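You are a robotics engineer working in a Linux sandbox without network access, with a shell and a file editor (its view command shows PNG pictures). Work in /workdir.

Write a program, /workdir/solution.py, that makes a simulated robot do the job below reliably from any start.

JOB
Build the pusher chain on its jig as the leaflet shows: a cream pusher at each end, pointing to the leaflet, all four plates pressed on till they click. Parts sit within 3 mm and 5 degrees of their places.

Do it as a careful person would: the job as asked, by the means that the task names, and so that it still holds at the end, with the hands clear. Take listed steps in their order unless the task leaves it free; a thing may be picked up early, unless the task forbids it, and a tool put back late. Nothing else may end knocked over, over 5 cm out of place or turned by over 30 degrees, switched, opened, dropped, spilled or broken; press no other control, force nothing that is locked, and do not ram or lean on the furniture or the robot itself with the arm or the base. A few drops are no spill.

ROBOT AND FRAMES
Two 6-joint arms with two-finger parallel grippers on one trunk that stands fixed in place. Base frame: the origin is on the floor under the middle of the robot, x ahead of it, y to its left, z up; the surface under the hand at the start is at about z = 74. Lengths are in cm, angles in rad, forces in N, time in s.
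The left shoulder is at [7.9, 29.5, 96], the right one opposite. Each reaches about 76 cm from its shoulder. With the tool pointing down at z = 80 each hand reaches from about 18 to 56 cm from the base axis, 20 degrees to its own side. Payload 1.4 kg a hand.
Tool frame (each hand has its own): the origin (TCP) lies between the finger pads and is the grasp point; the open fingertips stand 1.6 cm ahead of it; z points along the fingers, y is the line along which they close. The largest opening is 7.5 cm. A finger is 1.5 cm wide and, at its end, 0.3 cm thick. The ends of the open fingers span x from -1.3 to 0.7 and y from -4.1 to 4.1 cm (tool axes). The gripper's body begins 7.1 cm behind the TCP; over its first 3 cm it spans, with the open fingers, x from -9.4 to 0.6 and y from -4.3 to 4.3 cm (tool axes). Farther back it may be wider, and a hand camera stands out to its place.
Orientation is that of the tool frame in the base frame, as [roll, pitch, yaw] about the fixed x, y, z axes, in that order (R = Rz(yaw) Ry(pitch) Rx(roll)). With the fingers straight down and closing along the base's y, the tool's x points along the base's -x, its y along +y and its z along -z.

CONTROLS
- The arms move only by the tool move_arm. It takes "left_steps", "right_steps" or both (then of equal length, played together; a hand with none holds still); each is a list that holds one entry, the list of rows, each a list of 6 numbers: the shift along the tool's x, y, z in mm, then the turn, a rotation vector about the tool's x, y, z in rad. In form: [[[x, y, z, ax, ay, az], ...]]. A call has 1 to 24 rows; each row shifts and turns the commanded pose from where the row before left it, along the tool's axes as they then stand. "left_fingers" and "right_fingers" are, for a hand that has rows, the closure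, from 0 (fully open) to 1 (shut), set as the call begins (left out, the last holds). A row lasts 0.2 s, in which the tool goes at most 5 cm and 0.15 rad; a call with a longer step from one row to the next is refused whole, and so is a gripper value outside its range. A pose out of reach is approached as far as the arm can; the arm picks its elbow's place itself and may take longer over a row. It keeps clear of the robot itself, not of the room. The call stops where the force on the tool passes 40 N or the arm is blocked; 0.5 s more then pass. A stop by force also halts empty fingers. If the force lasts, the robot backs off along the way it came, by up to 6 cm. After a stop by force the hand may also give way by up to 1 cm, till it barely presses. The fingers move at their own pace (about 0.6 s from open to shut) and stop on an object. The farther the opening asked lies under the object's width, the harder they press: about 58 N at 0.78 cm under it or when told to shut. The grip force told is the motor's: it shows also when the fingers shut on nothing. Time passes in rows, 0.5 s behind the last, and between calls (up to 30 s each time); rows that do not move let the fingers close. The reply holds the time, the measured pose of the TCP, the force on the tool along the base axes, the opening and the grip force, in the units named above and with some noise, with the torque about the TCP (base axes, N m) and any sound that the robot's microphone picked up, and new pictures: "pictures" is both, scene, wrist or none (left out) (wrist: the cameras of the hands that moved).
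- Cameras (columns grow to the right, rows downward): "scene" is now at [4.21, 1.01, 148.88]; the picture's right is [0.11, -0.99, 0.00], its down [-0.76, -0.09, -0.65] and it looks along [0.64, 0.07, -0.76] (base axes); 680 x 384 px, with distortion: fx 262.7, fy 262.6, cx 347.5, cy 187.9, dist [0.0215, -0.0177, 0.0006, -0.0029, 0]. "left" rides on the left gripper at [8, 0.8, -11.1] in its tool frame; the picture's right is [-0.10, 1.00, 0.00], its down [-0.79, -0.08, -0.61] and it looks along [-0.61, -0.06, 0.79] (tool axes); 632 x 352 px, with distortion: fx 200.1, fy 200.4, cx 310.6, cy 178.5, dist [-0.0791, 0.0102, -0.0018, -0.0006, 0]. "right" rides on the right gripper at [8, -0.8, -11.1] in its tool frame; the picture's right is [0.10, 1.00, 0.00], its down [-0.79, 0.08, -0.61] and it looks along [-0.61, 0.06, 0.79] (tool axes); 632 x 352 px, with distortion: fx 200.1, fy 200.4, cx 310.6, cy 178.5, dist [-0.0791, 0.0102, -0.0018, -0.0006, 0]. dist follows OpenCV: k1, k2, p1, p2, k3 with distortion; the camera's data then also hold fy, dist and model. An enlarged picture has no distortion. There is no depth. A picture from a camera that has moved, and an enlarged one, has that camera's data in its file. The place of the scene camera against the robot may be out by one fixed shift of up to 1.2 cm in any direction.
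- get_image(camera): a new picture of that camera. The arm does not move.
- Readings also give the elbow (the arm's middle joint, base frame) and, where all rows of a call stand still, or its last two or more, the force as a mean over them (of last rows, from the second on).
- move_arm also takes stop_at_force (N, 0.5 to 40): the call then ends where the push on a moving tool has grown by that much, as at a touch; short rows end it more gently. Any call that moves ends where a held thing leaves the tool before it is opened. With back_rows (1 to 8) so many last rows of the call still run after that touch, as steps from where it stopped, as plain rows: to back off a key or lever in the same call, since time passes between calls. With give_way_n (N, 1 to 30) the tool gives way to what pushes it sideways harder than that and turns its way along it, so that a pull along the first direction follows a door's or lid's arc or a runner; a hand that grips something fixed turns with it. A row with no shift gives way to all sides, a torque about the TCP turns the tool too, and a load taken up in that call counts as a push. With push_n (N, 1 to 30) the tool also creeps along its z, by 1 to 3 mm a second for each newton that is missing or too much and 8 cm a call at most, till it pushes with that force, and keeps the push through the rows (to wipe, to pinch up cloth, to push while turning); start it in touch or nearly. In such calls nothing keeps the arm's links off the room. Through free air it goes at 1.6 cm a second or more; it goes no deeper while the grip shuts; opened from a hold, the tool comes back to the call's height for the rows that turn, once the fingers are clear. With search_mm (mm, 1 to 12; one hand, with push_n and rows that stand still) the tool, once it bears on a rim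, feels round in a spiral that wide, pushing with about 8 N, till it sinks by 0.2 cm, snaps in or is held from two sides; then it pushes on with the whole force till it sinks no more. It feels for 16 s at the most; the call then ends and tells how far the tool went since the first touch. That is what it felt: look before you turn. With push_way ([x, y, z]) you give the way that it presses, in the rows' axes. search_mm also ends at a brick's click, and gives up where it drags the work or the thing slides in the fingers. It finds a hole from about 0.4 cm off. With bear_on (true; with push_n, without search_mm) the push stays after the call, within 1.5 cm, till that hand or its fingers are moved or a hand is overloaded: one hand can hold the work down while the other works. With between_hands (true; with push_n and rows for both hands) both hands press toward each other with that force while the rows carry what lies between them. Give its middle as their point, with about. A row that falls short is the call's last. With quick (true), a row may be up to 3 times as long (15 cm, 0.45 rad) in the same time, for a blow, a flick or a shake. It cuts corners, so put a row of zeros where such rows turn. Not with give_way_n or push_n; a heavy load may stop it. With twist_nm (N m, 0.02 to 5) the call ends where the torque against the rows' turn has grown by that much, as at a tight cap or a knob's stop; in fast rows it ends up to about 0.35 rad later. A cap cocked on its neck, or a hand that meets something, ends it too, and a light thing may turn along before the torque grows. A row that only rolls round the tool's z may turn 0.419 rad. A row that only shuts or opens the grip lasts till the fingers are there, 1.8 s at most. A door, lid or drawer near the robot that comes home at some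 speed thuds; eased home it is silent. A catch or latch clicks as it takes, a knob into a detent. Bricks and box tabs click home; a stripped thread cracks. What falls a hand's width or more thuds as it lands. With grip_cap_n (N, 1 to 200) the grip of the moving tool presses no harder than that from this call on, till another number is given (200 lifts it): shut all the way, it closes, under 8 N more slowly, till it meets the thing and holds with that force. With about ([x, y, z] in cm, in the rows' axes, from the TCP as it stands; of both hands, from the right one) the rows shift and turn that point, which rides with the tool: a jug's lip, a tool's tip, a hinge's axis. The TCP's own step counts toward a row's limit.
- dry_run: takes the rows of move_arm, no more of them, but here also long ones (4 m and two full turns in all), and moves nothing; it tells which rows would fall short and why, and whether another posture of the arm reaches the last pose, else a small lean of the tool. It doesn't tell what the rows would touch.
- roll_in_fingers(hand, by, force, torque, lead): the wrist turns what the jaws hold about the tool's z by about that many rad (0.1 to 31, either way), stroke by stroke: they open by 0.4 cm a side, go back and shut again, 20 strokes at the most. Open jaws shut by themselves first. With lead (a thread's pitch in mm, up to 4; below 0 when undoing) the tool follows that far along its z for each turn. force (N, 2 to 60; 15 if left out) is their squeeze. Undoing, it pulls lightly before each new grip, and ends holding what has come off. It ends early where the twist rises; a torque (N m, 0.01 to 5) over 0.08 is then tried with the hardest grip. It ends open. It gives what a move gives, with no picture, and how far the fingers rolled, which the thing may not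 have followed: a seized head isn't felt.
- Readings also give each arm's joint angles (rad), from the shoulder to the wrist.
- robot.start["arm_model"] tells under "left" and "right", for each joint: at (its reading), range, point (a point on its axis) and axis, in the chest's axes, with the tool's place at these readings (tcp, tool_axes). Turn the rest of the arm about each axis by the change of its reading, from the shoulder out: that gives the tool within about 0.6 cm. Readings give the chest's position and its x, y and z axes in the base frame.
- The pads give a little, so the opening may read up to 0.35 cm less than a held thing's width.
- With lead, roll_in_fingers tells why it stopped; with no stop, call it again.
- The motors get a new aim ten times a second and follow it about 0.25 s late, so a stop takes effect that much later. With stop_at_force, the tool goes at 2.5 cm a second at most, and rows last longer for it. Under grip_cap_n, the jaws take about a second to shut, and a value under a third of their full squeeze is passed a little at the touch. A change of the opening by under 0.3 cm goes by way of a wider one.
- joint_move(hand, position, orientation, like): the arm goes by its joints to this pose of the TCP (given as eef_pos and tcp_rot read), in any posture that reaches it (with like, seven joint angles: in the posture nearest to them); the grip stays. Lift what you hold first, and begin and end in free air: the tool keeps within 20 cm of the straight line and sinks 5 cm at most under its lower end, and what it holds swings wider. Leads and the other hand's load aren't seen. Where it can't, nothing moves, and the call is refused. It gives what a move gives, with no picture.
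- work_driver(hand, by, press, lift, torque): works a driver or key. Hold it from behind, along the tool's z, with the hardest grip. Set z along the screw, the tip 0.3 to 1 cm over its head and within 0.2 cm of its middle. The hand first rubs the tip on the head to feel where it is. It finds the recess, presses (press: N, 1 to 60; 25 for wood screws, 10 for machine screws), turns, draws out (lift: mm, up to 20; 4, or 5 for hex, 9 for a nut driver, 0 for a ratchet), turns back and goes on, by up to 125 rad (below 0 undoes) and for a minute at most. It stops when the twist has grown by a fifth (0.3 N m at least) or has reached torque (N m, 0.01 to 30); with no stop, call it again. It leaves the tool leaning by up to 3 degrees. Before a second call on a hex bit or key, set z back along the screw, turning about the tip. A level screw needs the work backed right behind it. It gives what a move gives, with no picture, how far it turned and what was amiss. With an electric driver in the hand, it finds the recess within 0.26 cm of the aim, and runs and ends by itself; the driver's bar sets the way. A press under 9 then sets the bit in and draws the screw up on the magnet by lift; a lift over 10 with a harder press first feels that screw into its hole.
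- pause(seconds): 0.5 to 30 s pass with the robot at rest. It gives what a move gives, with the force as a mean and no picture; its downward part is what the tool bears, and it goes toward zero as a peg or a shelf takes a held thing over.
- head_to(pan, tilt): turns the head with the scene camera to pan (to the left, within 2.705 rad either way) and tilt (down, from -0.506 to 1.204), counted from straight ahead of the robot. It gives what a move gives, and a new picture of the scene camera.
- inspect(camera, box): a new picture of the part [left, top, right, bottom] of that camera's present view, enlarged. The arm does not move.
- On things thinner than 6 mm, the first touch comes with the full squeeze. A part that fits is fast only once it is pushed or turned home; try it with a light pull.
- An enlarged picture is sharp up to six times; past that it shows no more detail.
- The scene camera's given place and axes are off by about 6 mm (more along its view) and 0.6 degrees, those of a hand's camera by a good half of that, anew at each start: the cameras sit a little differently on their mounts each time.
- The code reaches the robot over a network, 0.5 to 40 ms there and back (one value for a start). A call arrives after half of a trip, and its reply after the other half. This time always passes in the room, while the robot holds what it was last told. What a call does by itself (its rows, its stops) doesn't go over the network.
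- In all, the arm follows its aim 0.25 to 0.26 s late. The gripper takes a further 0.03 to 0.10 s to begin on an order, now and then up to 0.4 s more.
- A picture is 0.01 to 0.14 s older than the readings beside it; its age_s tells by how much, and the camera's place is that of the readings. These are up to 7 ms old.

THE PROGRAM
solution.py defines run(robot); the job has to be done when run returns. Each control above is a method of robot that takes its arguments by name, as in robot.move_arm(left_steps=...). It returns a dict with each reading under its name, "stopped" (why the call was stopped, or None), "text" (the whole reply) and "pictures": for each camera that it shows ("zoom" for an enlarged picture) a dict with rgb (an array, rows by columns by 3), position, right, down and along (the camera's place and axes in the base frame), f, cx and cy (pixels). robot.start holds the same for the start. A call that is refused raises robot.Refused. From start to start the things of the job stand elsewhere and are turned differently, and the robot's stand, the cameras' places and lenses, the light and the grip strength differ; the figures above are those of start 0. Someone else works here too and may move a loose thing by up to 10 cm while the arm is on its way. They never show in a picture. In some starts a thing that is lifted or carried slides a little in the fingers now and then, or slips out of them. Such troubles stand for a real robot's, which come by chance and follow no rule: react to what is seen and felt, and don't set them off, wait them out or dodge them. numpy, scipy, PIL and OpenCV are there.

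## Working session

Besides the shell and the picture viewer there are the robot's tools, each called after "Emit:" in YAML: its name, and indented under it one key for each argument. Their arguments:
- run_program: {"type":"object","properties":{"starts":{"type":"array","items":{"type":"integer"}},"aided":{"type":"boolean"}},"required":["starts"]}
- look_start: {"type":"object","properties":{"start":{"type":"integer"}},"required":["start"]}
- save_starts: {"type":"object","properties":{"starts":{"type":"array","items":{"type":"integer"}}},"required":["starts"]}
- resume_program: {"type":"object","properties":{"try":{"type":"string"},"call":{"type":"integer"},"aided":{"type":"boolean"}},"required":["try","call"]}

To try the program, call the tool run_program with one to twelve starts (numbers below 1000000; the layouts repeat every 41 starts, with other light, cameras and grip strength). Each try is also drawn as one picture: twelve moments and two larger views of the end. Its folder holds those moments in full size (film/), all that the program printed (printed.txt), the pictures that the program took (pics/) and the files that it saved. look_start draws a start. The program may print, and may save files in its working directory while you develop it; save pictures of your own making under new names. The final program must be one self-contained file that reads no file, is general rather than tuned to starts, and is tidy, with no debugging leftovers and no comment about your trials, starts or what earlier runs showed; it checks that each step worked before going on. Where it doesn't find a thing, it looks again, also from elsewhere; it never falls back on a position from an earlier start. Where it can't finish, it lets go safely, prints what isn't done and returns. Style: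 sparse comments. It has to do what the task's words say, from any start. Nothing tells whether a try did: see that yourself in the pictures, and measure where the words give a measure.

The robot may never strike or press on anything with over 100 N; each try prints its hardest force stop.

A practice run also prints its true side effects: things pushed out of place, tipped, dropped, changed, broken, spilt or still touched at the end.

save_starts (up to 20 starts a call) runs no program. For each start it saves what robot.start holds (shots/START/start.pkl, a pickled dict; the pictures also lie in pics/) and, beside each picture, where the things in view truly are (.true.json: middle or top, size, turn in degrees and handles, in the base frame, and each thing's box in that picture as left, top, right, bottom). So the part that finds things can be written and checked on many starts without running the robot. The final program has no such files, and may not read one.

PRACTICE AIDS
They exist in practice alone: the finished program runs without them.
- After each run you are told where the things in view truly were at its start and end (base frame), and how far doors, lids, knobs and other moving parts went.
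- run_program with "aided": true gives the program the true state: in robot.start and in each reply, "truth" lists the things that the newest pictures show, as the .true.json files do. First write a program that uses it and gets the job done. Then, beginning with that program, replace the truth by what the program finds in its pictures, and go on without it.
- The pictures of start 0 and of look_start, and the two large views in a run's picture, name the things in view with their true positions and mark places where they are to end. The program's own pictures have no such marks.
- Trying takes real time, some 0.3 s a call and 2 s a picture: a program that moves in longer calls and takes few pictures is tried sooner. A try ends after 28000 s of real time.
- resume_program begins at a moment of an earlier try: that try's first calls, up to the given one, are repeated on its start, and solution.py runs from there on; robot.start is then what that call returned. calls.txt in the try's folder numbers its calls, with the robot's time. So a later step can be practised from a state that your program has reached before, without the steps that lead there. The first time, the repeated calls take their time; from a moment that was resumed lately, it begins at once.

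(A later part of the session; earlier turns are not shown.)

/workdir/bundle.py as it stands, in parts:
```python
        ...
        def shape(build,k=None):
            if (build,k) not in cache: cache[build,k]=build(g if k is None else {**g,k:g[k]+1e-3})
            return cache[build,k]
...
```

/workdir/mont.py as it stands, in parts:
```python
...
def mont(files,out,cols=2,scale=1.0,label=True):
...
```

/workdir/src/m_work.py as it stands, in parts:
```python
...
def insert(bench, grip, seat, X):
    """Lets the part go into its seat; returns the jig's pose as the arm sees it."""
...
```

Emit:
run_program:
  starts: [2,6,9,11,13,3,10,15,16,19,1,5]
  aided: true

```text
start 2: the program ran to its end; ended at 1318 s after 921 calls; force stops 0; side effects: none; picture: runs/017_start2/film.png
truly, at the start (base frame, cm): pin link middle [35.6, 33.9, 75.4], turned -106.0 degrees; inner link middle [52.1, -34.2, 74.9], turned 73.0 degrees; pin link middle [54.9, 35.8, 75.4], turned 143.0 degrees; inner link middle [41.1, -23.9, 74.9], turned -124.0 degrees; pin link middle [65.7, 11.1, 75.4], turned 177.0 degrees; inner link middle [41.3, -35.4, 74.9], turned -178.0 degrees; pin link middle [42.4, 47.5, 75.4], turned 48.0 degrees; inner link middle [52.5, -18.2, 74.9], turned 1.0 degrees; pusher plate middle [30.7, 5.8, 74.8], turned 33.0 degrees; plain plate middle [39.4, 22.3, 74.2], turned 0.0 degrees; plain plate middle [52.7, -4.8, 75.6], turned 37.0 degrees; pusher plate middle [35.8, -4.8, 76.3], turned -32.0 degrees
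truly, at the end (base frame, cm): pin link middle [52.6, 17.5, 76.6], turned -90.0 degrees; inner link middle [52.5, -7.5, 76.4], turned -91.0 degrees; pin link middle [52.5, 3.2, 76.6], turned 90.0 degrees; inner link middle [52.5, 6.8, 76.4], turned 90.0 degrees; pin link middle [52.5, 10.3, 76.6], turned -91.0 degrees; inner link middle [52.5, 13.9, 76.4], turned 90.0 degrees; pin link middle [52.5, -4.0, 76.6], turned 90.0 degrees; inner link middle [52.5, -0.4, 76.4], turned 90.0 degrees; pusher plate middle [55.3, -4.0, 78.0], turned -90.0 degrees; plain plate middle [52.5, 10.3, 77.5], turned -91.0 degrees; plain plate middle [52.5, 3.2, 77.5], turned 90.0 degrees; pusher plate middle [55.4, 17.5, 78.0], turned -90.0 degrees

start 6: the program ran to its end; ended at 2379 s after 1662 calls; force stops 0; side effects: none; picture: runs/017_start6/film.png
truly, at the start (base frame, cm): pin link middle [37.7, 40.8, 75.4], turned 11.0 degrees; inner link middle [37.0, -0.4, 74.9], turned 67.0 degrees; pin link middle [55.6, 36.1, 75.4], turned -145.0 degrees; inner link middle [68.4, -5.6, 74.9], turned -169.0 degrees; pin link middle [41.8, 23.3, 75.4], turned -111.0 degrees; inner link middle [46.2, -38.4, 74.9], turned 162.0 degrees; pin link middle [54.1, 24.6, 75.4], turned 13.0 degrees; inner link middle [67.5, -43.3, 74.9], turned 176.0 degrees; pusher plate middle [56.3, 4.3, 76.1], turned 154.0 degrees; plain plate middle [47.4, 8.3, 74.8], turned -8.0 degrees; plain plate middle [50.8, -18.0, 74.8], turned -174.0 degrees; pusher plate middle [50.4, -12.3, 74.8], turned -176.0 degrees
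truly, at the end (base frame, cm): pin link middle [57.5, -1.8, 76.6], turned -91.0 degrees; inner link middle [57.5, -5.4, 76.4], turned -90.0 degrees; pin link middle [57.5, -9.0, 76.6], turned -90.0 degrees; inner link middle [68.4, -5.6, 74.9], turned -169.0 degrees; pin link middle [57.5, 12.6, 76.6], turned -91.0 degrees; inner link middle [57.5, -12.6, 76.4], turned -90.0 degrees; pin link middle [57.5, 5.4, 76.6], turned 90.0 degrees; inner link middle [57.5, 1.8, 76.4], turned -90.0 degrees; pusher plate middle [60.3, 12.6, 78.0], turned -90.0 degrees; plain plate middle [57.5, 5.4, 77.5], turned 90.0 degrees; plain plate middle [57.5, -1.8, 77.5], turned -90.0 degrees; pusher plate middle [60.3, -8.9, 78.0], turned -90.0 degrees

start 9: the program ran to its end; ended at 1145 s after 837 calls; force stops 0; side effects: none; picture: runs/017_start9/film.png
truly, at the start (base frame, cm): pin link middle [42.9, 44.4, 75.4], turned -108.0 degrees; inner link middle [43.6, -13.6, 74.9], turned 97.0 degrees; pin link middle [41.9, 26.1, 75.4], turned 107.0 degrees; inner link middle [45.8, -33.2, 74.9], turned -21.0 degrees; pin link middle [32.0, 38.0, 75.4], turned 10.0 degrees; inner link middle [38.1, -13.7, 74.9], turned 24.0 degrees; pin link middle [31.7, 44.3, 75.4], turned 38.0 degrees; inner link middle [30.9, -23.6, 74.9], turned 74.0 degrees; pusher plate middle [33.6, 10.5, 75.8], turned -17.0 degrees; plain plate middle [25.1, 19.4, 74.2], turned 45.0 degrees; plain plate middle [45.4, -4.7, 75.5], turned 81.0 degrees; pusher plate middle [46.3, 6.6, 76.1], turned -41.0 degrees
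truly, at the end (base frame, cm): pin link middle [47.5, 8.2, 76.6], turned -90.0 degrees; inner link middle [47.5, -2.5, 76.4], turned 89.0 degrees; pin link middle [47.5, 1.1, 76.6], turned 90.0 degrees; inner link middle [47.6, 11.8, 76.4], turned 90.0 degrees; pin link middle [47.6, 22.6, 76.6], turned -90.0 degrees; inner link middle [47.5, 4.6, 76.4], turned 90.0 degrees; pin link middle [47.5, 15.4, 76.6], turned -90.0 degrees; inner link middle [47.6, 19.0, 76.4], turned -90.0 degrees; pusher plate middle [50.4, 1.1, 78.0], turned -90.0 degrees; plain plate middle [47.5, 8.2, 77.5], turned -90.0 degrees; plain plate middle [47.5, 15.4, 77.5], turned 90.0 degrees; pusher plate middle [50.4, 22.6, 78.0], turned -90.0 degrees

start 11: the program ran to its end; ended at 1321 s after 987 calls; force stops 0; side effects: none; picture: runs/017_start11/film.png
truly, at the start (base frame, cm): pin link middle [36.2, 19.2, 75.4], turned -145.0 degrees; inner link middle [38.5, -22.8, 74.9], turned 98.0 degrees; pin link middle [37.9, 35.9, 75.4], turned -146.0 degrees; inner link middle [38.7, -14.4, 74.9], turned 158.0 degrees; pin link middle [64.0, 44.7, 75.4], turned 82.0 degrees; inner link middle [50.3, -20.4, 74.9], turned 40.0 degrees; pin link middle [46.4, 52.7, 75.4], turned 95.0 degrees; inner link middle [51.0, -13.6, 74.9], turned 61.0 degrees; pusher plate middle [55.0, 21.0, 75.9], turned -36.0 degrees; plain plate middle [41.0, 26.4, 75.0], turned -115.0 degrees; plain plate middle [48.0, -6.4, 74.6], turned -180.0 degrees; pusher plate middle [54.6, 10.3, 75.9], turned -155.0 degrees
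truly, at the end (base frame, cm): pin link middle [57.6, 22.5, 76.6], turned -90.0 degrees; inner link middle [57.5, 18.9, 76.4], turned -91.0 degrees; pin link middle [57.5, 15.3, 76.6], turned -90.0 degrees; inner link middle [57.5, -2.6, 76.4], turned 88.0 degrees; pin link middle [57.6, 1.0, 76.6], turned 90.0 degrees; inner link middle [57.5, 11.7, 76.4], turned 90.0 degrees; pin link middle [57.5, 8.1, 76.6], turned 90.0 degrees; inner link middle [57.5, 4.6, 76.4], turned 91.0 degrees; pusher plate middle [60.4, 1.0, 78.0], turned -90.0 degrees; plain plate middle [57.5, 15.3, 77.5], turned 90.0 degrees; plain plate middle [57.5, 8.1, 77.5], turned -90.0 degrees; pusher plate middle [60.4, 22.5, 78.0], turned -90.0 degrees

start 13: the program ran to its end; ended at 1244 s after 877 calls; force stops 0; side effects: none; picture: runs/017_start13/film.png
truly, at the start (base frame, cm): pin link middle [49.5, 21.6, 75.4], turned 34.0 degrees; inner link middle [48.1, -34.4, 74.9], turned 79.0 degrees; pin link middle [37.6, 23.8, 75.4], turned 73.0 degrees; inner link middle [37.5, -5.6, 74.9], turned -77.0 degrees; pin link middle [60.4, 46.5, 75.4], turned -46.0 degrees; inner link middle [54.3, -23.6, 74.9], turned -6.0 degrees; pin link middle [51.4, 37.8, 75.4], turned -157.0 degrees; inner link middle [47.1, -45.1, 74.9], turned 75.0 degrees; pusher plate middle [57.2, 10.2, 76.1], turned -17.0 degrees; plain plate middle [42.4, 5.8, 75.8], turned -76.0 degrees; plain plate middle [47.1, -16.5, 74.6], turned 163.0 degrees; pusher plate middle [46.2, -7.7, 75.3], turned 36.0 degrees
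truly, at the end (base frame, cm): pin link middle [57.5, 5.4, 76.6], turned 90.0 degrees; inner link middle [57.5, -5.4, 76.4], turned 90.0 degrees; pin link middle [57.5, 12.5, 76.6], turned 90.0 degrees; inner link middle [57.5, 9.0, 76.4], turned -90.0 degrees; pin link middle [57.5, -1.8, 76.6], turned -90.0 degrees; inner link middle [57.5, -12.6, 76.4], turned -91.0 degrees; pin link middle [57.5, -9.0, 76.6], turned 90.0 degrees; inner link middle [57.5, 1.8, 76.4], turned 90.0 degrees; pusher plate middle [60.4, -9.0, 78.0], turned -90.0 degrees; plain plate middle [57.5, 5.4, 77.5], turned -90.0 degrees; plain plate middle [57.5, -1.8, 77.5], turned -90.0 degrees; pusher plate middle [60.4, 12.5, 78.0], turned -90.0 degrees

start 3: the program ran to its end; ended at 1045 s after 770 calls; force stops 0; side effects: none; picture: runs/017_start3/film.png
truly, at the start (base frame, cm): pin link middle [62.9, 25.6, 75.4], turned 148.0 degrees; inner link middle [45.6, -19.0, 74.9], turned -165.0 degrees; pin link middle [48.4, 21.2, 75.4], turned -86.0 degrees; inner link middle [55.5, -31.5, 74.9], turned 179.0 degrees; pin link middle [41.0, 25.6, 75.4], turned 74.0 degrees; inner link middle [44.7, -32.6, 74.9], turned 131.0 degrees; pin link middle [33.3, 40.5, 75.4], turned -9.0 degrees; inner link middle [38.4, -33.9, 74.9], turned -108.0 degrees; pusher plate middle [41.3, 8.1, 75.5], turned -72.0 degrees; plain plate middle [31.7, 18.7, 74.2], turned -73.0 degrees; plain plate middle [51.9, -10.0, 75.6], turned 85.0 degrees; pusher plate middle [39.5, -7.3, 75.8], turned -91.0 degrees
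truly, at the end (base frame, cm): pin link middle [52.5, -1.8, 76.6], turned 90.0 degrees; inner link middle [52.5, -12.5, 76.4], turned 89.0 degrees; pin link middle [52.5, -8.9, 76.6], turned -90.0 degrees; inner link middle [52.5, 9.0, 76.4], turned 90.0 degrees; pin link middle [52.5, 12.5, 76.6], turned 90.0 degrees; inner link middle [52.5, 1.8, 76.4], turned 89.0 degrees; pin link middle [52.5, 5.3, 76.6], turned -89.0 degrees; inner link middle [52.5, -5.4, 76.4], turned 91.0 degrees; pusher plate middle [41.3, 8.1, 75.5], turned -72.0 degrees; plain plate middle [31.7, 18.7, 74.2], turned -73.0 degrees; plain plate middle [52.5, -1.8, 77.5], turned 90.0 degrees; pusher plate middle [39.5, -7.3, 75.8], turned -91.0 degrees

start 10: the program ran to its end; ended at 1338 s after 980 calls; force stops 0; side effects: none; picture: runs/017_start10/film.png
truly, at the start (base frame, cm): pin link middle [45.5, 31.1, 75.4], turned 25.0 degrees; inner link middle [46.2, -28.6, 74.9], turned 74.0 degrees; pin link middle [34.8, 23.3, 75.4], turned 52.0 degrees; inner link middle [38.2, -19.1, 74.9], turned -111.0 degrees; pin link middle [50.7, 38.6, 75.4], turned -80.0 degrees; inner link middle [45.4, -35.8, 74.9], turned 42.0 degrees; pin link middle [43.1, 38.1, 75.4], turned -45.0 degrees; inner link middle [55.6, -27.9, 74.9], turned -67.0 degrees; pusher plate middle [40.1, 11.2, 75.7], turned 118.0 degrees; plain plate middle [47.8, 12.7, 74.8], turned -90.0 degrees; plain plate middle [44.5, -8.9, 74.6], turned 170.0 degrees; pusher plate middle [35.2, -3.4, 75.5], turned 73.0 degrees
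truly, at the end (base frame, cm): pin link middle [52.5, 10.3, 76.6], turned 90.0 degrees; inner link middle [52.6, 6.8, 76.4], turned -90.0 degrees; pin link middle [52.5, 17.5, 76.6], turned 90.0 degrees; inner link middle [52.5, 13.9, 76.4], turned -89.0 degrees; pin link middle [52.5, -4.0, 76.6], turned -91.0 degrees; inner link middle [52.5, -7.6, 76.4], turned -90.0 degrees; pin link middle [52.5, 3.2, 76.6], turned -90.0 degrees; inner link middle [52.5, -0.4, 76.4], turned 89.0 degrees; pusher plate middle [55.3, 17.5, 78.0], turned -90.0 degrees; plain plate middle [52.5, 3.2, 77.5], turned -90.0 degrees; plain plate middle [52.5, 10.3, 77.5], turned -90.0 degrees; pusher plate middle [55.3, -4.0, 78.0], turned -91.0 degrees

start 15: the program ran to its end; ended at 1163 s after 821 calls; force stops 0; side effects: none; picture: runs/017_start15/film.png
truly, at the start (base frame, cm): pin link middle [43.2, 23.7, 75.4], turned 111.0 degrees; inner link middle [47.9, -35.9, 74.9], turned 61.0 degrees; pin link middle [38.1, 34.7, 75.4], turned -163.0 degrees; inner link middle [56.0, -24.7, 74.9], turned -161.0 degrees; pin link middle [46.4, 13.7, 75.4], turned 32.0 degrees; inner link middle [46.8, -28.4, 74.9], turned -42.0 degrees; pin link middle [31.2, 8.0, 75.4], turned -169.0 degrees; inner link middle [38.4, -46.7, 74.9], turned -34.0 degrees; pusher plate middle [50.0, 3.3, 76.0], turned 23.0 degrees; plain plate middle [39.4, 13.3, 74.5], turned -90.0 degrees; plain plate middle [45.2, -16.7, 74.5], turned -140.0 degrees; pusher plate middle [46.7, -10.3, 75.0], turned -167.0 degrees; leaflet middle [75.4, -5.0, 87.3], turned -85.0 degrees
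truly, at the end (base frame, cm): pin link middle [52.5, 0.4, 76.6], turned 90.0 degrees; inner link middle [52.5, -10.4, 76.4], turned 91.0 degrees; pin link middle [52.5, -6.9, 76.6], turned -90.0 degrees; inner link middle [52.5, 3.9, 76.4], turned 89.0 degrees; pin link middle [52.5, 7.5, 76.6], turned 90.0 degrees; inner link middle [52.5, -17.6, 76.4], turned 89.0 degrees; pin link middle [52.5, -14.0, 76.6], turned 90.0 degrees; inner link middle [52.5, -3.2, 76.4], turned -90.0 degrees; pusher plate middle [55.3, 7.5, 78.0], turned -90.0 degrees; plain plate middle [52.5, 0.4, 77.5], turned 90.0 degrees; plain plate middle [52.5, -6.9, 77.5], turned -90.0 degrees; pusher plate middle [55.3, -14.0, 78.0], turned -90.0 degrees

start 16: the program ran to its end; ended at 1110 s after 784 calls; force stops 0; side effects: none; picture: runs/017_start16/film.png
truly, at the start (base frame, cm): pin link middle [36.8, 36.6, 75.4], turned 25.0 degrees; inner link middle [28.2, -22.7, 74.9], turned -113.0 degrees; pin link middle [41.9, 50.4, 75.4], turned 48.0 degrees; inner link middle [59.4, -34.4, 74.9], turned 32.0 degrees; pin link middle [36.7, 29.5, 75.4], turned 18.0 degrees; inner link middle [57.8, -17.1, 74.9], turned -4.0 degrees; pin link middle [50.7, 45.9, 75.4], turned 52.0 degrees; inner link middle [40.9, -25.1, 74.9], turned -101.0 degrees; pusher plate middle [41.1, 15.5, 75.4], turned -46.0 degrees; plain plate middle [29.5, 19.1, 75.6], turned 141.0 degrees; plain plate middle [37.1, -11.4, 74.6], turned -6.0 degrees; pusher plate middle [27.6, 1.5, 75.2], turned 9.0 degrees; leaflet middle [69.1, 16.8, 87.3], turned -82.0 degrees
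truly, at the end (base frame, cm): pin link middle [47.5, 10.4, 76.6], turned -90.0 degrees; inner link middle [47.6, -0.4, 76.4], turned 90.0 degrees; pin link middle [47.5, 3.2, 76.6], turned 90.0 degrees; inner link middle [47.5, 6.8, 76.4], turned 90.0 degrees; pin link middle [47.5, 17.5, 76.6], turned 90.0 degrees; inner link middle [47.5, 14.0, 76.4], turned -90.0 degrees; pin link middle [47.6, -4.0, 76.6], turned 90.0 degrees; inner link middle [47.5, -7.6, 76.4], turned 89.0 degrees; pusher plate middle [50.3, 17.6, 78.0], turned -90.0 degrees; plain plate middle [47.5, 10.4, 77.5], turned -90.0 degrees; plain plate middle [47.5, 3.2, 77.5], turned -90.0 degrees; pusher plate middle [50.4, -4.0, 78.0], turned -90.0 degrees

start 19: the program ran to its end; ended at 1148 s after 810 calls; force stops 1, the hardest at 40 N; side effects: none; picture: runs/017_start19/film.png
truly, at the start (base frame, cm): pin link middle [41.5, 4.6, 75.4], turned 65.0 degrees; inner link middle [48.2, -20.2, 74.9], turned 64.0 degrees; pin link middle [52.0, 29.9, 75.4], turned 61.0 degrees; inner link middle [35.8, -38.9, 74.9], turned -33.0 degrees; pin link middle [33.9, 29.4, 75.4], turned -37.0 degrees; inner link middle [32.5, -18.1, 74.9], turned -168.0 degrees; pin link middle [27.9, 31.7, 75.4], turned -90.0 degrees; inner link middle [36.3, -28.8, 74.9], turned -78.0 degrees; pusher plate middle [46.4, 14.2, 76.1], turned -146.0 degrees; plain plate middle [38.1, 24.2, 74.2], turned 1.0 degrees; plain plate middle [46.3, -7.8, 75.6], turned -150.0 degrees; pusher plate middle [34.3, 1.0, 76.3], turned -90.0 degrees
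truly, at the end (base frame, cm): pin link middle [47.5, 3.2, 76.6], turned 89.0 degrees; inner link middle [47.5, -7.6, 76.4], turned 89.0 degrees; pin link middle [47.5, 10.4, 76.6], turned 90.0 degrees; inner link middle [47.5, -0.4, 76.4], turned 91.0 degrees; pin link middle [47.5, 17.6, 76.6], turned -90.0 degrees; inner link middle [47.5, 13.9, 76.4], turned -90.0 degrees; pin link middle [47.5, -4.0, 76.6], turned 90.0 degrees; inner link middle [47.5, 6.8, 76.4], turned 90.0 degrees; pusher plate middle [50.3, 17.6, 78.0], turned -90.0 degrees; plain plate middle [47.5, 10.4, 77.5], turned -90.0 degrees; plain plate middle [47.5, 3.2, 77.5], turned 90.0 degrees; pusher plate middle [50.4, -4.0, 78.0], turned -90.0 degrees

start 1: the program ran to its end; ended at 979 s after 723 calls; force stops 0; side effects: none; picture: runs/017_start1/film.png
truly, at the start (base frame, cm): pin link middle [30.5, 27.5, 75.4], turned -104.0 degrees; inner link middle [51.0, -34.7, 74.9], turned -44.0 degrees; pin link middle [55.3, 29.2, 75.4], turned 170.0 degrees; inner link middle [45.4, -25.3, 74.9], turned 156.0 degrees; pin link middle [34.3, 43.2, 75.4], turned 80.0 degrees; inner link middle [47.7, -19.2, 74.9], turned 28.0 degrees; pin link middle [46.4, 43.0, 75.4], turned 45.0 degrees; inner link middle [39.1, -13.6, 74.9], turned -66.0 degrees; pusher plate middle [31.5, 8.9, 75.3], turned 91.0 degrees; plain plate middle [29.4, 14.2, 75.3], turned 178.0 degrees; plain plate middle [31.1, -18.1, 74.2], turned 75.0 degrees; pusher plate middle [33.6, 0.2, 76.1], turned 18.0 degrees
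truly, at the end (base frame, cm): pin link middle [47.5, -3.9, 76.6], turned 90.0 degrees; inner link middle [47.5, 6.8, 76.4], turned 90.0 degrees; pin link middle [47.5, 3.2, 76.6], turned -90.0 degrees; inner link middle [47.5, -7.5, 76.4], turned -91.0 degrees; pin link middle [47.5, 17.5, 76.6], turned 90.0 degrees; inner link middle [47.5, 13.9, 76.4], turned 90.0 degrees; pin link middle [47.5, 10.3, 76.6], turned 90.0 degrees; inner link middle [47.5, -0.4, 76.4], turned 89.0 degrees; pusher plate middle [31.5, 8.9, 75.3], turned 91.0 degrees; plain plate middle [29.4, 15.5, 75.5], turned 88.0 degrees; plain plate middle [47.5, 10.3, 77.5], turned 90.0 degrees; pusher plate middle [34.3, 0.0, 75.7], turned 25.0 degrees

start 5: the program ran to its end; ended at 1136 s after 783 calls; force stops 0; side effects: none; picture: runs/017_start5/film.png
truly, at the start (base frame, cm): pin link middle [26.2, 23.9, 75.4], turned 94.0 degrees; inner link middle [34.7, -34.4, 74.9], turned -43.0 degrees; pin link middle [22.1, 21.2, 75.4], turned -87.0 degrees; inner link middle [31.7, -18.7, 74.9], turned 12.0 degrees; pin link middle [32.8, 41.1, 75.4], turned -84.0 degrees; inner link middle [23.9, -39.1, 74.9], turned 108.0 degrees; pin link middle [38.1, 48.8, 75.4], turned 166.0 degrees; inner link middle [29.0, -26.3, 74.9], turned 49.0 degrees; pusher plate middle [42.5, 5.6, 76.1], turned -71.0 degrees; plain plate middle [43.9, 18.6, 75.6], turned -138.0 degrees; plain plate middle [44.3, -10.3, 75.6], turned 98.0 degrees; pusher plate middle [32.2, -2.2, 75.3], turned -75.0 degrees
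truly, at the end (base frame, cm): pin link middle [42.5, 3.2, 76.6], turned 90.0 degrees; inner link middle [42.6, -0.4, 76.4], turned 90.0 degrees; pin link middle [42.5, -4.0, 76.6], turned -90.0 degrees; inner link middle [42.5, -7.6, 76.4], turned 90.0 degrees; pin link middle [42.6, 17.6, 76.6], turned -90.0 degrees; inner link middle [42.5, 14.0, 76.4], turned -90.0 degrees; pin link middle [42.5, 10.4, 76.6], turned 90.0 degrees; inner link middle [42.5, 6.8, 76.4], turned 90.0 degrees; pusher plate middle [45.4, 17.6, 78.0], turned -90.0 degrees; plain plate middle [42.5, 10.4, 77.5], turned 90.0 degrees; plain plate middle [42.5, 3.2, 77.5], turned -90.0 degrees; pusher plate middle [45.4, -4.0, 78.0], turned -90.0 degrees
```

```bash
cd /workdir; for s in 2 6 9 11 13 3 10 15 16 19 1 5; do echo "--- $s: $(grep -c '^==' runs/017_start$s/log.txt) moves"; grep -E 'Setback|NOT SEAT|STOP|CRASH|Not done|AGAIN|chain is built' runs/017_start$s/log.txt | cut -c1-140 | uniq -c; done
```

```text
--- 2: 19 moves
      1 Setback: one inner link is not where it was seen
      1 The chain is built, and all four plates have clicked.
--- 6: 33 moves
      8 Setback: one inner link is not where it was seen
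      1    AGAIN check
      1 Setback: the plain plate is not rightly between the fingers
      3 NOT SEATED
      1 Setback: the pusher plate has not clicked
      1 NOT SEATED
      1 Setback: the pusher plate has not clicked
      1 NOT SEATED
      1 Setback: the pusher plate has not clicked
      1 NOT SEATED
      1 Setback: the pusher plate has not clicked
      1 NOT SEATED
      1 Setback: the pusher plate has not clicked
      1 Setback: no pusher plate is to be found within reach
      1 Not done: pusher plate 1
--- 9: 17 moves
      1 Setback: one pusher plate is not where it was seen
      1 The chain is built, and all four plates have clicked.
--- 11: 18 moves
      1 The chain is built, and all four plates have clicked.
--- 13: 18 moves
      1 Setback: one pin link is not where it was seen
      1 The chain is built, and all four plates have clicked.
--- 3: 12 moves
      1 NOT SEATED
     15 Setback: no plain plate is to be found within reach
      1 Not done: plain plate 1, pusher plate 1, pusher plate 2
--- 10: 19 moves
      1 NOT SEATED
      1 Setback: the inner link does not go into its place
      1 Setback: one plain plate is not where it was seen
      1 The chain is built, and all four plates have clicked.
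--- 15: 16 moves
      1 Setback: one pin link is not where it was seen
      1 The chain is built, and all four plates have clicked.
--- 16: 15 moves
      1 The chain is built, and all four plates have clicked.
--- 19: 16 moves
      1 STOP stopped in row 3 (right hand): the force on the tool passed its limit at 40 N (the readings are from after the stop); the commanded pos
      1 NOT SEATED
      1 Setback: the right arm fell short: stopped in row 3 (right hand): the force on the tool passed its limit at 40 N (the readings are from afte
      1 The chain is built, and all four plates have clicked.
--- 1: 12 moves
      1    AGAIN check
      1 Setback: the plain plate is not rightly between the fingers
      2 Setback: one plain plate is not where it was seen
     12 Setback: no plain plate is to be found within reach
      1 Not done: plain plate 2, pusher plate 1, pusher plate 2
--- 5: 18 moves
      1 Setback: one inner link is not where it was seen
      1 The chain is built, and all four plates have clicked.
```

```bash
cd /workdir && f(){ grep -vE '^   (servo|trim)|^$|^learn' runs/017_start$1/log.txt; }; echo "=== 3"; f 3 | grep -n -B14 -A12 'NOT SEAT' | cut -c1-170; echo "=== 19"; grep -B14 -A10 'STOP' runs/017_start19/log.txt | cut -c1-330
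```

```text
=== 3
61-[21] jig 0.76 n 284 d [ 0.25 -0.05 -0.04 -0.05  0.01  0.04]
62-[22] examine 0.83 [-0.2   0.31  0.47] rot [ 0.75 -0.36 -0.38]
63-[23] locate pin link [0.83] ends 0.78 face 1.00 share 1.00 tilt 0.2 z 74.08 d [-2.3   1.67  1.06  0.18  0.06  0.09]
64-== pin link [48.66 21.07] left w4.38/4.38 pitch 30 to 3.6 cost 1.5
65-[24] locate pin link [0.82] ends 0.76 face 1.00 share 1.00 tilt 0.1 z 74.05 d [-0.5   0.09 -0.36 -0.05  0.21  0.06]
66-shut gap 4.2 for 4.38 touches False miss [ 0.08  0.72 -0.69  0.13 -0.26  0.11] F [-1.57  0.24  1.73]
67-[25] in hand 0.78 share 0.85 gap 4.2 d [ 0.01 -0.09 -0.65  0.13  0.02  0.15]
68-[26] in hand 0.74 share 0.84 gap 4.2 d [ 0.01 -0.1   0.04 -0.33 -0.15 -0.2 ]
69-[27] jig 0.70 n 402 d [ 0.    1.19  0.77 -0.15 -0.5  -0.17]
70-[28] in hand 0.73 share 0.84 gap 4.2 d [-0.17 -0.01  0.07  0.03  0.45 -0.03]
71-[29] jig 0.67 n 382 d [0.45 0.47 0.75 0.08 0.06 0.13]
72-  over: at [0.17 0.09 3.67] rot [-0.23  0.38  0.05] F [0.1 0.9 0.7] gap 4.2
73-[30] jig 0.77 n 329 d [-1.84 -0.07  1.09  0.    0.29  0.  ]
74-[31] examine 0.84 [0.17 2.32 1.84] rot [ 9.19 -0.16  0.15]
75:NOT SEATED
76-[32] locate pin link [0.84] ends 0.81 face 1.00 share 1.00 tilt 9.4 z 75.45 d [ 0.67 -4.12 -1.94  0.1  -0.01  0.09]
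77-== pin link [53.13 -2.53] right w4.38/4.38 pitch 24 to 10.8 cost 1.5
78-[33] locate pin link [0.84] ends 0.80 face 1.00 share 1.00 tilt 9.4 z 75.44 d [-0.06 -0.01 -0.1  -0.1  -0.07  0.07]
79-shut gap 4.23 for 4.38 touches False miss [-0.71  0.05 -2.2  -0.01  0.08 -0.03] F [2.6  1.41 0.01]
80-[34] in hand 0.74 share 0.72 gap 4.23 d [-3.77 -0.   -1.05 -0.14 -1.45 -1.43]
81-[35] in hand 0.71 share 0.72 gap 4.23 d [-0.   -0.03  0.02 -0.15  0.07 -0.08]
82-[36] jig 0.83 n 217 d [-0.99 -1.43  0.77 -0.23  0.06 -0.17]
83-[37] in hand 0.74 share 0.72 gap 4.23 d [ 0.04 -0.04 -0.12 -0.13  0.1  -0.2 ]
84-[38] jig 0.84 n 213 d [-0.   -0.    0.07 -0.01  0.01 -0.03]
85-  over: at [ 0.11 -0.02  0.35] rot [-0.01 -0.05 -0.12] F [-4.6 -1.9  0.6] gap 4.23
86-[39] jig 0.80 n 173 d [ 0.41 -0.03 -0.21 -0.06  0.03 -0.01]
87-[40] examine 0.82 [-0.11 -0.18  0.86] rot [ 1.19  0.27 -0.08]
=== 19
   servo 3 [-0.68 -0.12 -0.54 -0.2   0.35  0.15]
shut gap 1.67 for 1.8 touches False miss [ 1.05 -0.3   1.56  0.04 -0.41 -0.14] F [ 1.8   0.17 -0.3 ]
[81] in hand 0.76 share 0.77 gap 1.67 d [ 0.77 -0.11  0.73 -0.8   0.07  0.41]
   servo 0 [ 0.51  1.32 -0.45  0.29 -0.1   0.32]
[82] in hand 0.75 share 0.77 gap 1.67 d [ 0.15 -0.03 -0.15 -0.23  0.    0.03]
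[83] jig 0.63 n 379 d [-1.08  0.89 -0.28  0.14  0.25  0.07]
   servo 1 [ 0.08  0.07 -0.54  0.14  0.27  0.06]
[84] in hand 0.75 share 0.77 gap 1.67 d [-0.13 -0.01  0.16  0.   -0.09  0.18]
[85] jig 0.61 n 364 d [-0.01  0.16 -0.13 -0.    0.06 -0.02]
   servo 0 [ 0.13 -0.02 -0.45  0.03  0.26  0.16]
   trim 0 [ 0.01 -0.01  0.16]
  over: at [-0.01 -0.02 27.24] rot [ 0.26 -0.03 -0.16] F [0.2 0.6 1.4] gap 1.67
  push 0.1: at [-0.95  0.43 18.15] rot [ 0.38  0.09 -0.16] F [ 0.4 -2.8  7.8] gap 1.67
  push 0.6: at [-0.95  0.36 17.63] rot [ 0.36  0.11 -0.23] F [-0.1 -2.1  8.3] gap 1.67
STOP stopped in row 3 (right hand): the force on the tool passed its limit at 40 N (the readings are from after the stop); the commanded pose is now the measured one [ 0.65  1.1   0.98  0.72  1.14 -0.86] []
NOT SEATED
Setback: the right arm fell short: stopped in row 3 (right hand): the force on the tool passed its limit at 40 N (the readings are from after the stop); the commanded pose is now the measured one
   servo 2 [ 0.81  0.42 -0.1   0.1  -0.21 -0.05]
   pusher plate [0.95 0.92] next 0.5
   inner link [0.85 0.84 0.83 0.68] next 0.63
   plain plate [1.   0.88] next 0.42

  part pusher plate [44.69 25.39 74.04] tilt 1 score 0.95
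  part pusher plate [31.7   0.99 75.58] tilt 1 score 0.92
  part inner link [ 36.37 -29.06  74.08] tilt 3 score 0.68
```

```bash
cd /workdir && f(){ grep -vE '^   (servo|trim)|^$|^learn' runs/017_start$1/log.txt; }; echo "=== 1"; f 1 | grep -B9 -A34 'AGAIN' | cut -c1-170
```

```text
=== 1
[90] examine 0.98 [-0.49 -0.03  3.31] rot [ 0.24 -0.11  0.07]
   HEARD snap
   force 4 off [ 0.01 -0.53 -0.96] F [-1.17  0.83  6.54] snaps 1
   force 8 off [ 0.72 -0.83 -1.81] F [-1.88  1.01 10.8 ] snaps 1
[91] locate plain plate [0.8  0.35] ends 0.83 face 1.00 share 1.00 tilt 45.0 z 75.11 d [-1.01 -0.01 -1.13 -0.96 -0.37  0.15]
[92] locate pusher plate [0.88] ends 0.91 face 0.93 share 0.41 tilt 1.6 z 74.43 d [-1.2   0.34 -1.05  0.93  1.22 -0.34]
== plain plate [29.37 13.92] left w5.4/5.4 pitch 30 to 3.6 cost 4.0
[93] locate plain plate [0.68] ends 0.76 face 1.00 share 1.00 tilt 45.0 z 75.11 d [-0.29  0.44 -0.02  0.01  0.5  -0.11]
shut gap 0.3 for 5.4 touches False miss [ 1.18 -3.28  2.11 -0.53 -1.14  1.52] F [-2.18  1.45 11.18]
   AGAIN check
Setback: the plain plate is not rightly between the fingers
   pusher plate [0.95 0.94] next 0.46
   plain plate [1.] next 0.56
  part pusher plate [35.41 -2.98 74.63] tilt 6 score 0.95
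  part pusher plate [34.35  8.43 74.54] tilt 0 score 0.94
   plain plate [1.   0.62] next 0.38
[94] locate plain plate [0.61] ends 0.35 face 0.03 share 1.00 tilt 15.2 z 75.74 d [ 7.87 -3.68  1.19 10.42  0.5   4.03]
[95] locate plain plate [0.6] ends 0.32 face 0.33 share 1.00 tilt 14.7 z 75.75 d [ 7.64 -2.61  1.29  8.33  0.49  4.65]
Setback: one plain plate is not where it was seen
   pusher plate [0.95 0.94] next 0.46
   plain plate [1.] next 0.56
  part pusher plate [35.4  -2.98 74.64] tilt 6 score 0.95
  part pusher plate [34.36  8.43 74.54] tilt 0 score 0.94
   plain plate [1.   0.59] next 0.57
[96] locate plain plate [0.17] ends 0.08 face 0.63 share 0.88 tilt 40.9 z 76.72 d [ 9.53 -5.07  0.68 -8.99  1.51  1.47]
[97] locate plain plate [0.16] ends 0.06 face 0.65 share 0.87 tilt 35.9 z 76.47 d [10.05 -4.13 -1.82 -2.61  1.79 -0.29]
Setback: one plain plate is not where it was seen
   pusher plate [0.95 0.94] next 0.46
   plain plate [1.] next 0.57
  part pusher plate [35.41 -2.99 74.63] tilt 6 score 0.95
  part pusher plate [34.36  8.43 74.54] tilt 0 score 0.94
Setback: no plain plate is to be found within reach
   pusher plate [0.95 0.94] next 0.47
   plain plate [1.] next 0.56
  part pusher plate [35.4  -2.99 74.64] tilt 6 score 0.95
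  part pusher plate [34.36  8.43 74.54] tilt 0 score 0.94
Setback: no plain plate is to be found within reach
   pusher plate [0.95 0.94] next 0.46
   plain plate [1.] next 0.56
  part pusher plate [35.4  -2.99 74.64] tilt 6 score 0.95
  part pusher plate [34.36  8.43 74.54] tilt 0 score 0.94
Setback: no plain plate is to be found within reach
   pusher plate [0.95 0.94] next 0.48
   plain plate [1.] next 0.56
```

```bash
cd /workdir && f(){ grep -vE '^   (servo|trim)|^$|^learn' runs/017_start$1/log.txt; }; f 3 | grep -B22 -m1 'no plain plate' | cut -c1-170; f 3 | grep -m12 -E '^  part|next'; cat mont.py; ls runs/017_start1/film | head -20; python mont.py tmp/a.png 3 0.6 runs/017_start1/v091.jpg runs/017_start1/v093.jpg $(ls runs/017_start1/pics/*zoom.png | sort -t/ -k4 -n | tail -n 9 | head -2) runs/017_start1/film/*end*.png
```

```text
   pusher plate [0.94 0.93] next 0.52
   plain plate [0.99 0.94] next 0.52
  part pusher plate [37.07 -7.77 75.8 ] tilt 13 score 0.94
  part pusher plate [39.02  6.75 75.51] tilt 14 score 0.93
  part plain plate [ 51.52 -22.15  74.02] tilt 2 score 0.99
  part plain plate [32.06 18.21 74.77] tilt 49 score 0.94
[101] locate plain plate [0.99] ends 0.99 face 1.00 share 1.00 tilt 0.1 z 74.11 d [-2.03 -2.54  0.9  -1.79 -0.01  0.18]
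== plain plate [ 51.32 -22.4 ] right w1.8/1.8 pitch 30 to 3.6 cost 2.9
[102] locate plain plate [0.99] ends 0.99 face 1.00 share 1.00 tilt 0.3 z 74.06 d [-0.32  0.44 -0.53 -0.3  -0.01  0.02]
shut gap 1.65 for 1.8 touches True miss [-0.37  0.59  2.53 -0.05  0.08 -0.03] F [-1.53 -0.83  3.45]
[103] in hand 0.84 share 0.71 gap 1.65 d [ 0.9   0.03  2.32 -0.06 -0.06  0.16]
[104] in hand 0.71 share 0.71 gap 1.65 d [-0.04 -0.06  0.18 -0.2   0.07  0.16]
[105] jig 0.57 n 479 d [-1.28 -0.44 -0.11  0.04 -0.08  0.12]
[106] in hand 0.73 share 0.70 gap 1.65 d [-0.35 -0.1   0.66 -0.02 -0.19  0.3 ]
[107] jig 0.59 n 480 d [-0.3   0.72  0.8   0.06 -0.07 -0.03]
  over: at [0.28 0.11 4.14] rot [-0.2   0.25 -0.06] F [ 5.8  3.1 -0.2] gap 1.65
press [ 90.  -22.5]
[108] jig 0.47 n 466 d [ 0.82 -1.97  0.47 -0.1  -0.    0.01]
[109] examine 0.86 [ 0.41 -1.05  2.08] rot [0.73 0.09 0.12]
   HEARD snap
   force 4 off [ 0.33  0.23 -1.81] F [-2.71 -1.88  4.17] snaps 1
   force 8 off [ 0.54 -0.12 -2.82] F [0.39 0.39 8.78] snaps 1
Setback: no plain plate is to be found within reach
   pusher plate [0.93 0.93] next 0.44
   inner link [0.82 0.8  0.79 0.76] next 0
   pin link [0.81 0.81 0.77 0.72] next 0.34
   plain plate [0.94 0.93] next 0.58
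  part pusher plate [37.07 -7.77 75.79] tilt 13 score 0.93
  part pusher plate [39.02  6.75 75.51] tilt 14 score 0.93
  part inner link [ 45.18 -33.11  74.01] tilt 3 score 0.82
  part inner link [ 46.09 -19.5   74.03] tilt 2 score 0.80
  part inner link [ 38.86 -34.39  74.08] tilt 2 score 0.79
  part inner link [ 55.97 -32.13  74.02] tilt 2 score 0.76
  part pin link [48.89 20.91 73.97] tilt 0 score 0.81
  part pin link [63.53 25.33 74.06] tilt 0 score 0.81
import sys,cv2,numpy as np
def mont(files,out,cols=2,scale=1.0,label=True):
    ims=[]
    for f in files:
        im=cv2.imread(f) if isinstance(f,str) else f
        if scale!=1: im=cv2.resize(im,None,fx=scale,fy=scale,interpolation=cv2.INTER_AREA if scale<1 else cv2.INTER_CUBIC)
        im=im.copy()
        if label and isinstance(f,str): cv2.putText(im,f.split('/')[-1][:-4],(3,13),0,0.45,(0,255,255),1)
        ims.append(im)
    h=max(i.shape[0] for i in ims);w=max(i.shape[1] for i in ims)
    rows=(len(ims)+cols-1)//cols
    M=np.zeros((rows*h,cols*w,3),np.uint8)
    for k,i in enumerate(ims): M[k//cols*h:k//cols*h+i.shape[0],k%cols*w:k%cols*w+i.shape[1]]=i
    cv2.imwrite(out,M)
if __name__=='__main__':
    mont(sys.argv[4:],sys.argv[1],int(sys.argv[2]),float(sys.argv[3]))
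00_0s.png
01_52s.png
02_78s.png
03_128s.png
04_171s.png
05_255s.png
06_316s.png
07_441s.png
08_544s.png
09_744s.png
10_875s.png
11_979s.png[ WARN:0@0.093] global loadsave.cpp:275 findDecoder imread_('runs/017_start1/film/*end*.png'): can't open/read file: check file path/integrity
Traceback (most recent call last):
  File "/workdir/mont.py", line 16, in <module>
    mont(sys.argv[4:],sys.argv[1],int(sys.argv[2]),float(sys.argv[3]))
    ~~~~^^^^^^^^^^^^^^^^^^^^^^^^^^^^^^^^^^^^^^^^^^^^^^^^^^^^^^^^^^^^^^
  File "/workdir/mont.py", line 6, in mont
    if scale!=1: im=cv2.resize(im,None,fx=scale,fy=scale,interpolation=cv2.INTER_AREA if scale<1 else cv2.INTER_CUBIC)
                    ~~~~~~~~~~^^^^^^^^^^^^^^^^^^^^^^^^^^^^^^^^^^^^^^^^^^^^^^^^^^^^^^^^^^^^^^^^^^^^^^^^^^^^^^^^^^^^^^^^
cv2.error: OpenCV(4.12.0) /io/opencv/modules/imgproc/src/resize.cpp:4208: error: (-215:Assertion failed) !ssize.empty() in function 'resize'
```

```bash
cd /workdir && cat > /tmp/hz.py <<'E'
"""hz.py run: lists hand zoom pics in order (index == log number only roughly)"""
import glob,json,os,sys
def hand(run):
    fs=sorted(glob.glob(f'/workdir/runs/{run}/pics/*zoom.png'),key=lambda f:int(os.path.basename(f).split('_')[0]))
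    return [f for f in fs if json.load(open(f[:-3]+'json'))['position'][2]<140]
def scene(run):
    fs=sorted(glob.glob(f'/workdir/runs/{run}/pics/*zoom.png'),key=lambda f:int(os.path.basename(f).split('_')[0]))
    return [f for f in fs if json.load(open(f[:-3]+'json'))['position'][2]>140]
E
python - <<'E'
import sys;sys.path.insert(0,'/tmp')
from hz import *
from mont import mont
import cv2
s1=scene('017_start1');s3=scene('017_start3')
fs=['runs/017_start1/v091.jpg','runs/017_start1/v093.jpg',s1[-8],s3[-8]]
mont([cv2.resize(cv2.imread(f),(600,int(600*cv2.imread(f).shape[0]/cv2.imread(f).shape[1]))) for f in fs],'tmp/a.png',2)
E
```

```text
(no output)
```

View /workdir/tmp/a.png

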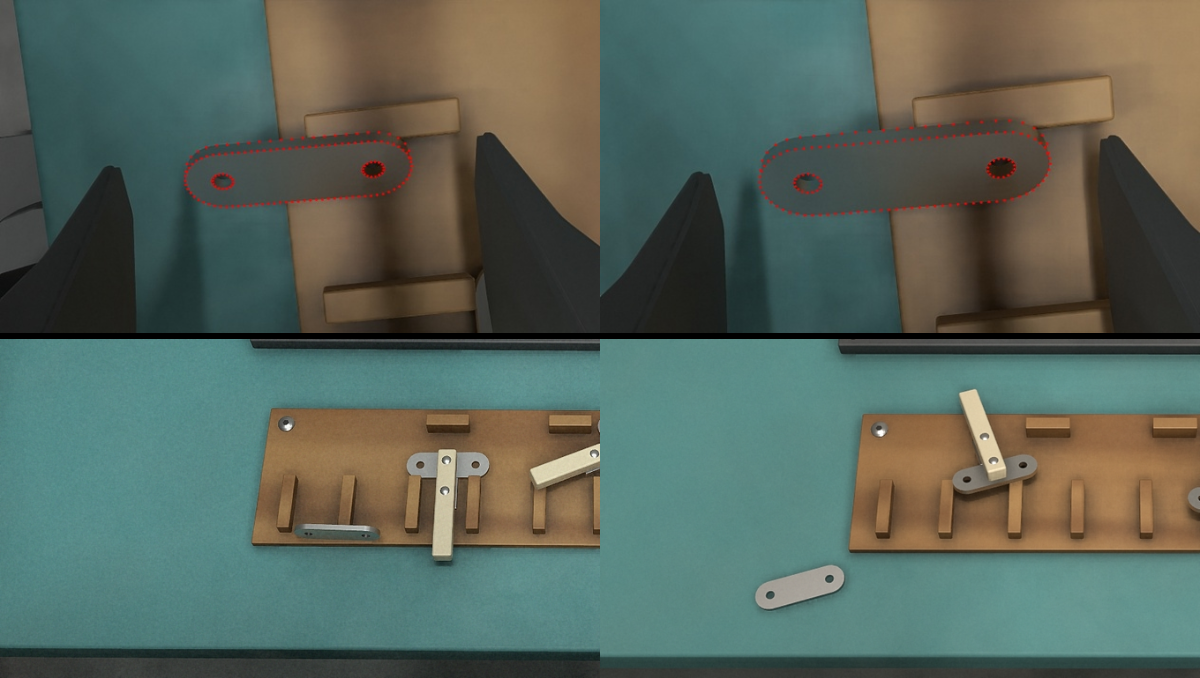

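```bash
cd /workdir && f(){ grep -vE '^   (servo|trim)|^$|^learn' runs/017_start$1/log.txt; }; f 1 | grep -E 'part pusher' | uniq -c | head -8; f 6 | grep -E '^==|Setback|locate inner|inner link \[|NOT S' | head -60 | cut -c1-150
```

```text
      1   part pusher plate [34.36  8.43 74.54] tilt 0 score 0.94
      1   part pusher plate [34.17 -3.13 75.51] tilt 21 score 0.90
      1   part pusher plate [34.36  8.43 74.54] tilt 0 score 0.94
      1   part pusher plate [34.17 -3.13 75.51] tilt 20 score 0.90
      1   part pusher plate [34.36  8.43 74.54] tilt 0 score 0.94
      1   part pusher plate [34.17 -3.13 75.52] tilt 21 score 0.90
      1   part pusher plate [34.36  8.43 74.54] tilt 0 score 0.94
      1   part pusher plate [34.17 -3.13 75.5 ] tilt 21 score 0.90
   inner link [0.88 0.83 0.81 0.8 ] next 0.16
  part inner link [36.18 -0.75 73.99] tilt 1 score 0.88
  part inner link [ 45.41 -39.16  74.06] tilt 2 score 0.83
  part inner link [67.46 -6.15 74.1 ] tilt 3 score 0.81
  part inner link [ 66.81 -44.12  74.08] tilt 2 score 0.80
   inner link [0.88 0.82 0.8  0.78] next 0.17
  part inner link [36.18 -0.75 74.  ] tilt 1 score 0.88
  part inner link [ 45.41 -39.17  74.06] tilt 2 score 0.82
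  part inner link [67.46 -6.15 74.09] tilt 3 score 0.80
  part inner link [ 66.81 -44.12  74.09] tilt 2 score 0.78
== pusher plate [56.54  6.22] right w1.2/1.2 pitch 44 to [ 57.26 -21.38  74.  ] cost 3.3
[5] locate inner link [0.76] ends 0.86 face 1.00 share 0.68 tilt 0.5 z 73.95 d [ 0.04 -1.32 -1.43  2.16 -0.22  0.66]
== inner link [67.46 -6.28] right w1.8/1.8 pitch 45 to [ 50.55 -23.47  74.  ] cost 5.9
[6] locate inner link [0.3] ends 0.61 face 0.00 share 0.34 tilt 0.2 z 74.57 d [-5.65 -0.42  6.14  0.59  0.07 -0.03]
[7] locate inner link [0.28] ends 0.59 face 0.00 share 0.35 tilt 0.3 z 74.56 d [-5.47 -0.48  6.1   0.65  0.1   0.02]
Setback: one inner link is not where it was seen
   inner link [0.88 0.82 0.8  0.73] next 0.17
  part inner link [36.18 -0.75 74.  ] tilt 1 score 0.88
  part inner link [ 45.42 -39.17  74.05] tilt 2 score 0.82
  part inner link [ 66.81 -44.12  74.09] tilt 2 score 0.80
  part inner link [67.46 -6.15 74.1 ] tilt 3 score 0.73
[8] locate inner link [0.75] ends 0.93 face 1.00 share 0.65 tilt 0.7 z 73.95 d [ 1.33 -2.45 -1.48  1.92 -0.16  0.48]
== inner link [67.59 -6.4 ] right w1.8/1.8 pitch 45 to [ 45.3  -20.04  74.  ] cost 5.8
[9] locate inner link [0.17] ends 0.29 face 0.00 share 0.32 tilt 0.5 z 74.24 d [-2.53 -0.02  2.98  0.89  0.31  0.1 ]
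[10] locate inner link [0.17] ends 0.31 face 0.00 share 0.32 tilt 0.5 z 74.25 d [-2.76  1.1   3.    0.76  0.33  0.15]
Setback: one inner link is not where it was seen
   inner link [0.87 0.82 0.79 0.65] next 0.15
  part inner link [36.18 -0.75 74.  ] tilt 1 score 0.87
  part inner link [ 45.41 -39.17  74.06] tilt 2 score 0.82
  part inner link [ 66.81 -44.12  74.09] tilt 2 score 0.79
  part inner link [67.46 -6.15 74.09] tilt 3 score 0.65
[11] locate inner link [0.76] ends 0.91 face 1.00 share 0.66 tilt 0.8 z 73.92 d [ 1.38 -2.41 -1.71  1.84 -0.16  0.51]
== inner link [67.6  -6.39] right w1.8/1.8 pitch 45 to [ 47.69 -22.4   74.  ] cost 7.2
[12] locate inner link [0.24] ends 0.51 face 0.00 share 0.34 tilt 1.1 z 74.50 d [-5.59 -0.18  5.74 -0.2  -0.46  0.1 ]
[13] locate inner link [0.24] ends 0.51 face 0.00 share 0.34 tilt 0.9 z 74.49 d [-5.4  -0.62  5.7  -0.05 -0.43  0.08]
Setback: one inner link is not where it was seen
   inner link [0.88 0.81 0.79 0.59] next 0.16
  part inner link [36.18 -0.75 73.99] tilt 1 score 0.88
  part inner link [ 45.41 -39.17  74.06] tilt 2 score 0.81
  part inner link [ 66.8  -44.11  74.09] tilt 2 score 0.79
  part inner link [67.45 -6.15 74.1 ] tilt 3 score 0.59
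[14] locate inner link [0.79] ends 0.91 face 1.00 share 0.62 tilt 0.6 z 73.90 d [ 0.99 -1.54 -1.94  1.9  -0.2   0.46]
== inner link [67.55 -6.3 ] right w1.8/1.8 pitch 45 to [49.85  0.53 74.  ] cost 8.9
[15] locate inner link [0.25] ends 0.45 face 0.70 share 0.29 tilt 1.2 z 74.35 d [-4.17 -0.41  4.44 -0.48 -0.75  0.13]
[16] locate inner link [0.26] ends 0.49 face 0.70 share 0.29 tilt 1.2 z 74.35 d [-4.27 -0.12  4.46 -0.38 -0.76  0.18]
Setback: one inner link is not where it was seen
   inner link [0.88 0.82 0.79 0.53] next 0.16
  part inner link [36.18 -0.76 74.  ] tilt 1 score 0.88
  part inner link [ 45.41 -39.17  74.06] tilt 2 score 0.82
  part inner link [ 66.81 -44.12  74.09] tilt 2 score 0.79
  part inner link [67.46 -6.15 74.09] tilt 3 score 0.53
== pin link [40.79 23.1 ] left w4.38/4.38 pitch 23 to -10.8 cost 0.8
== pin link [53.32 24.36] left w4.38/4.38 pitch 22 to -3.6 cost 1.2
== pin link [36.77 40.86] left w4.38/4.38 pitch 38 to 3.6 cost 2.2
== pin link [54.78 36.03] left w4.38/4.38 pitch 7 to [35.33  8.34 74.  ] cost 3.5
== pin link [35.71  8.03] right w4.38/4.38 pitch 23 to 10.8 cost 1.1
   inner link [0.88 0.82 0.8  0.53] next 0.17
  part inner link [36.15 -0.75 74.02] tilt 1 score 0.88
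  part inner link [ 45.41 -39.17  74.05] tilt 2 score 0.82
  part inner link [ 66.81 -44.12  74.09] tilt 2 score 0.80
```

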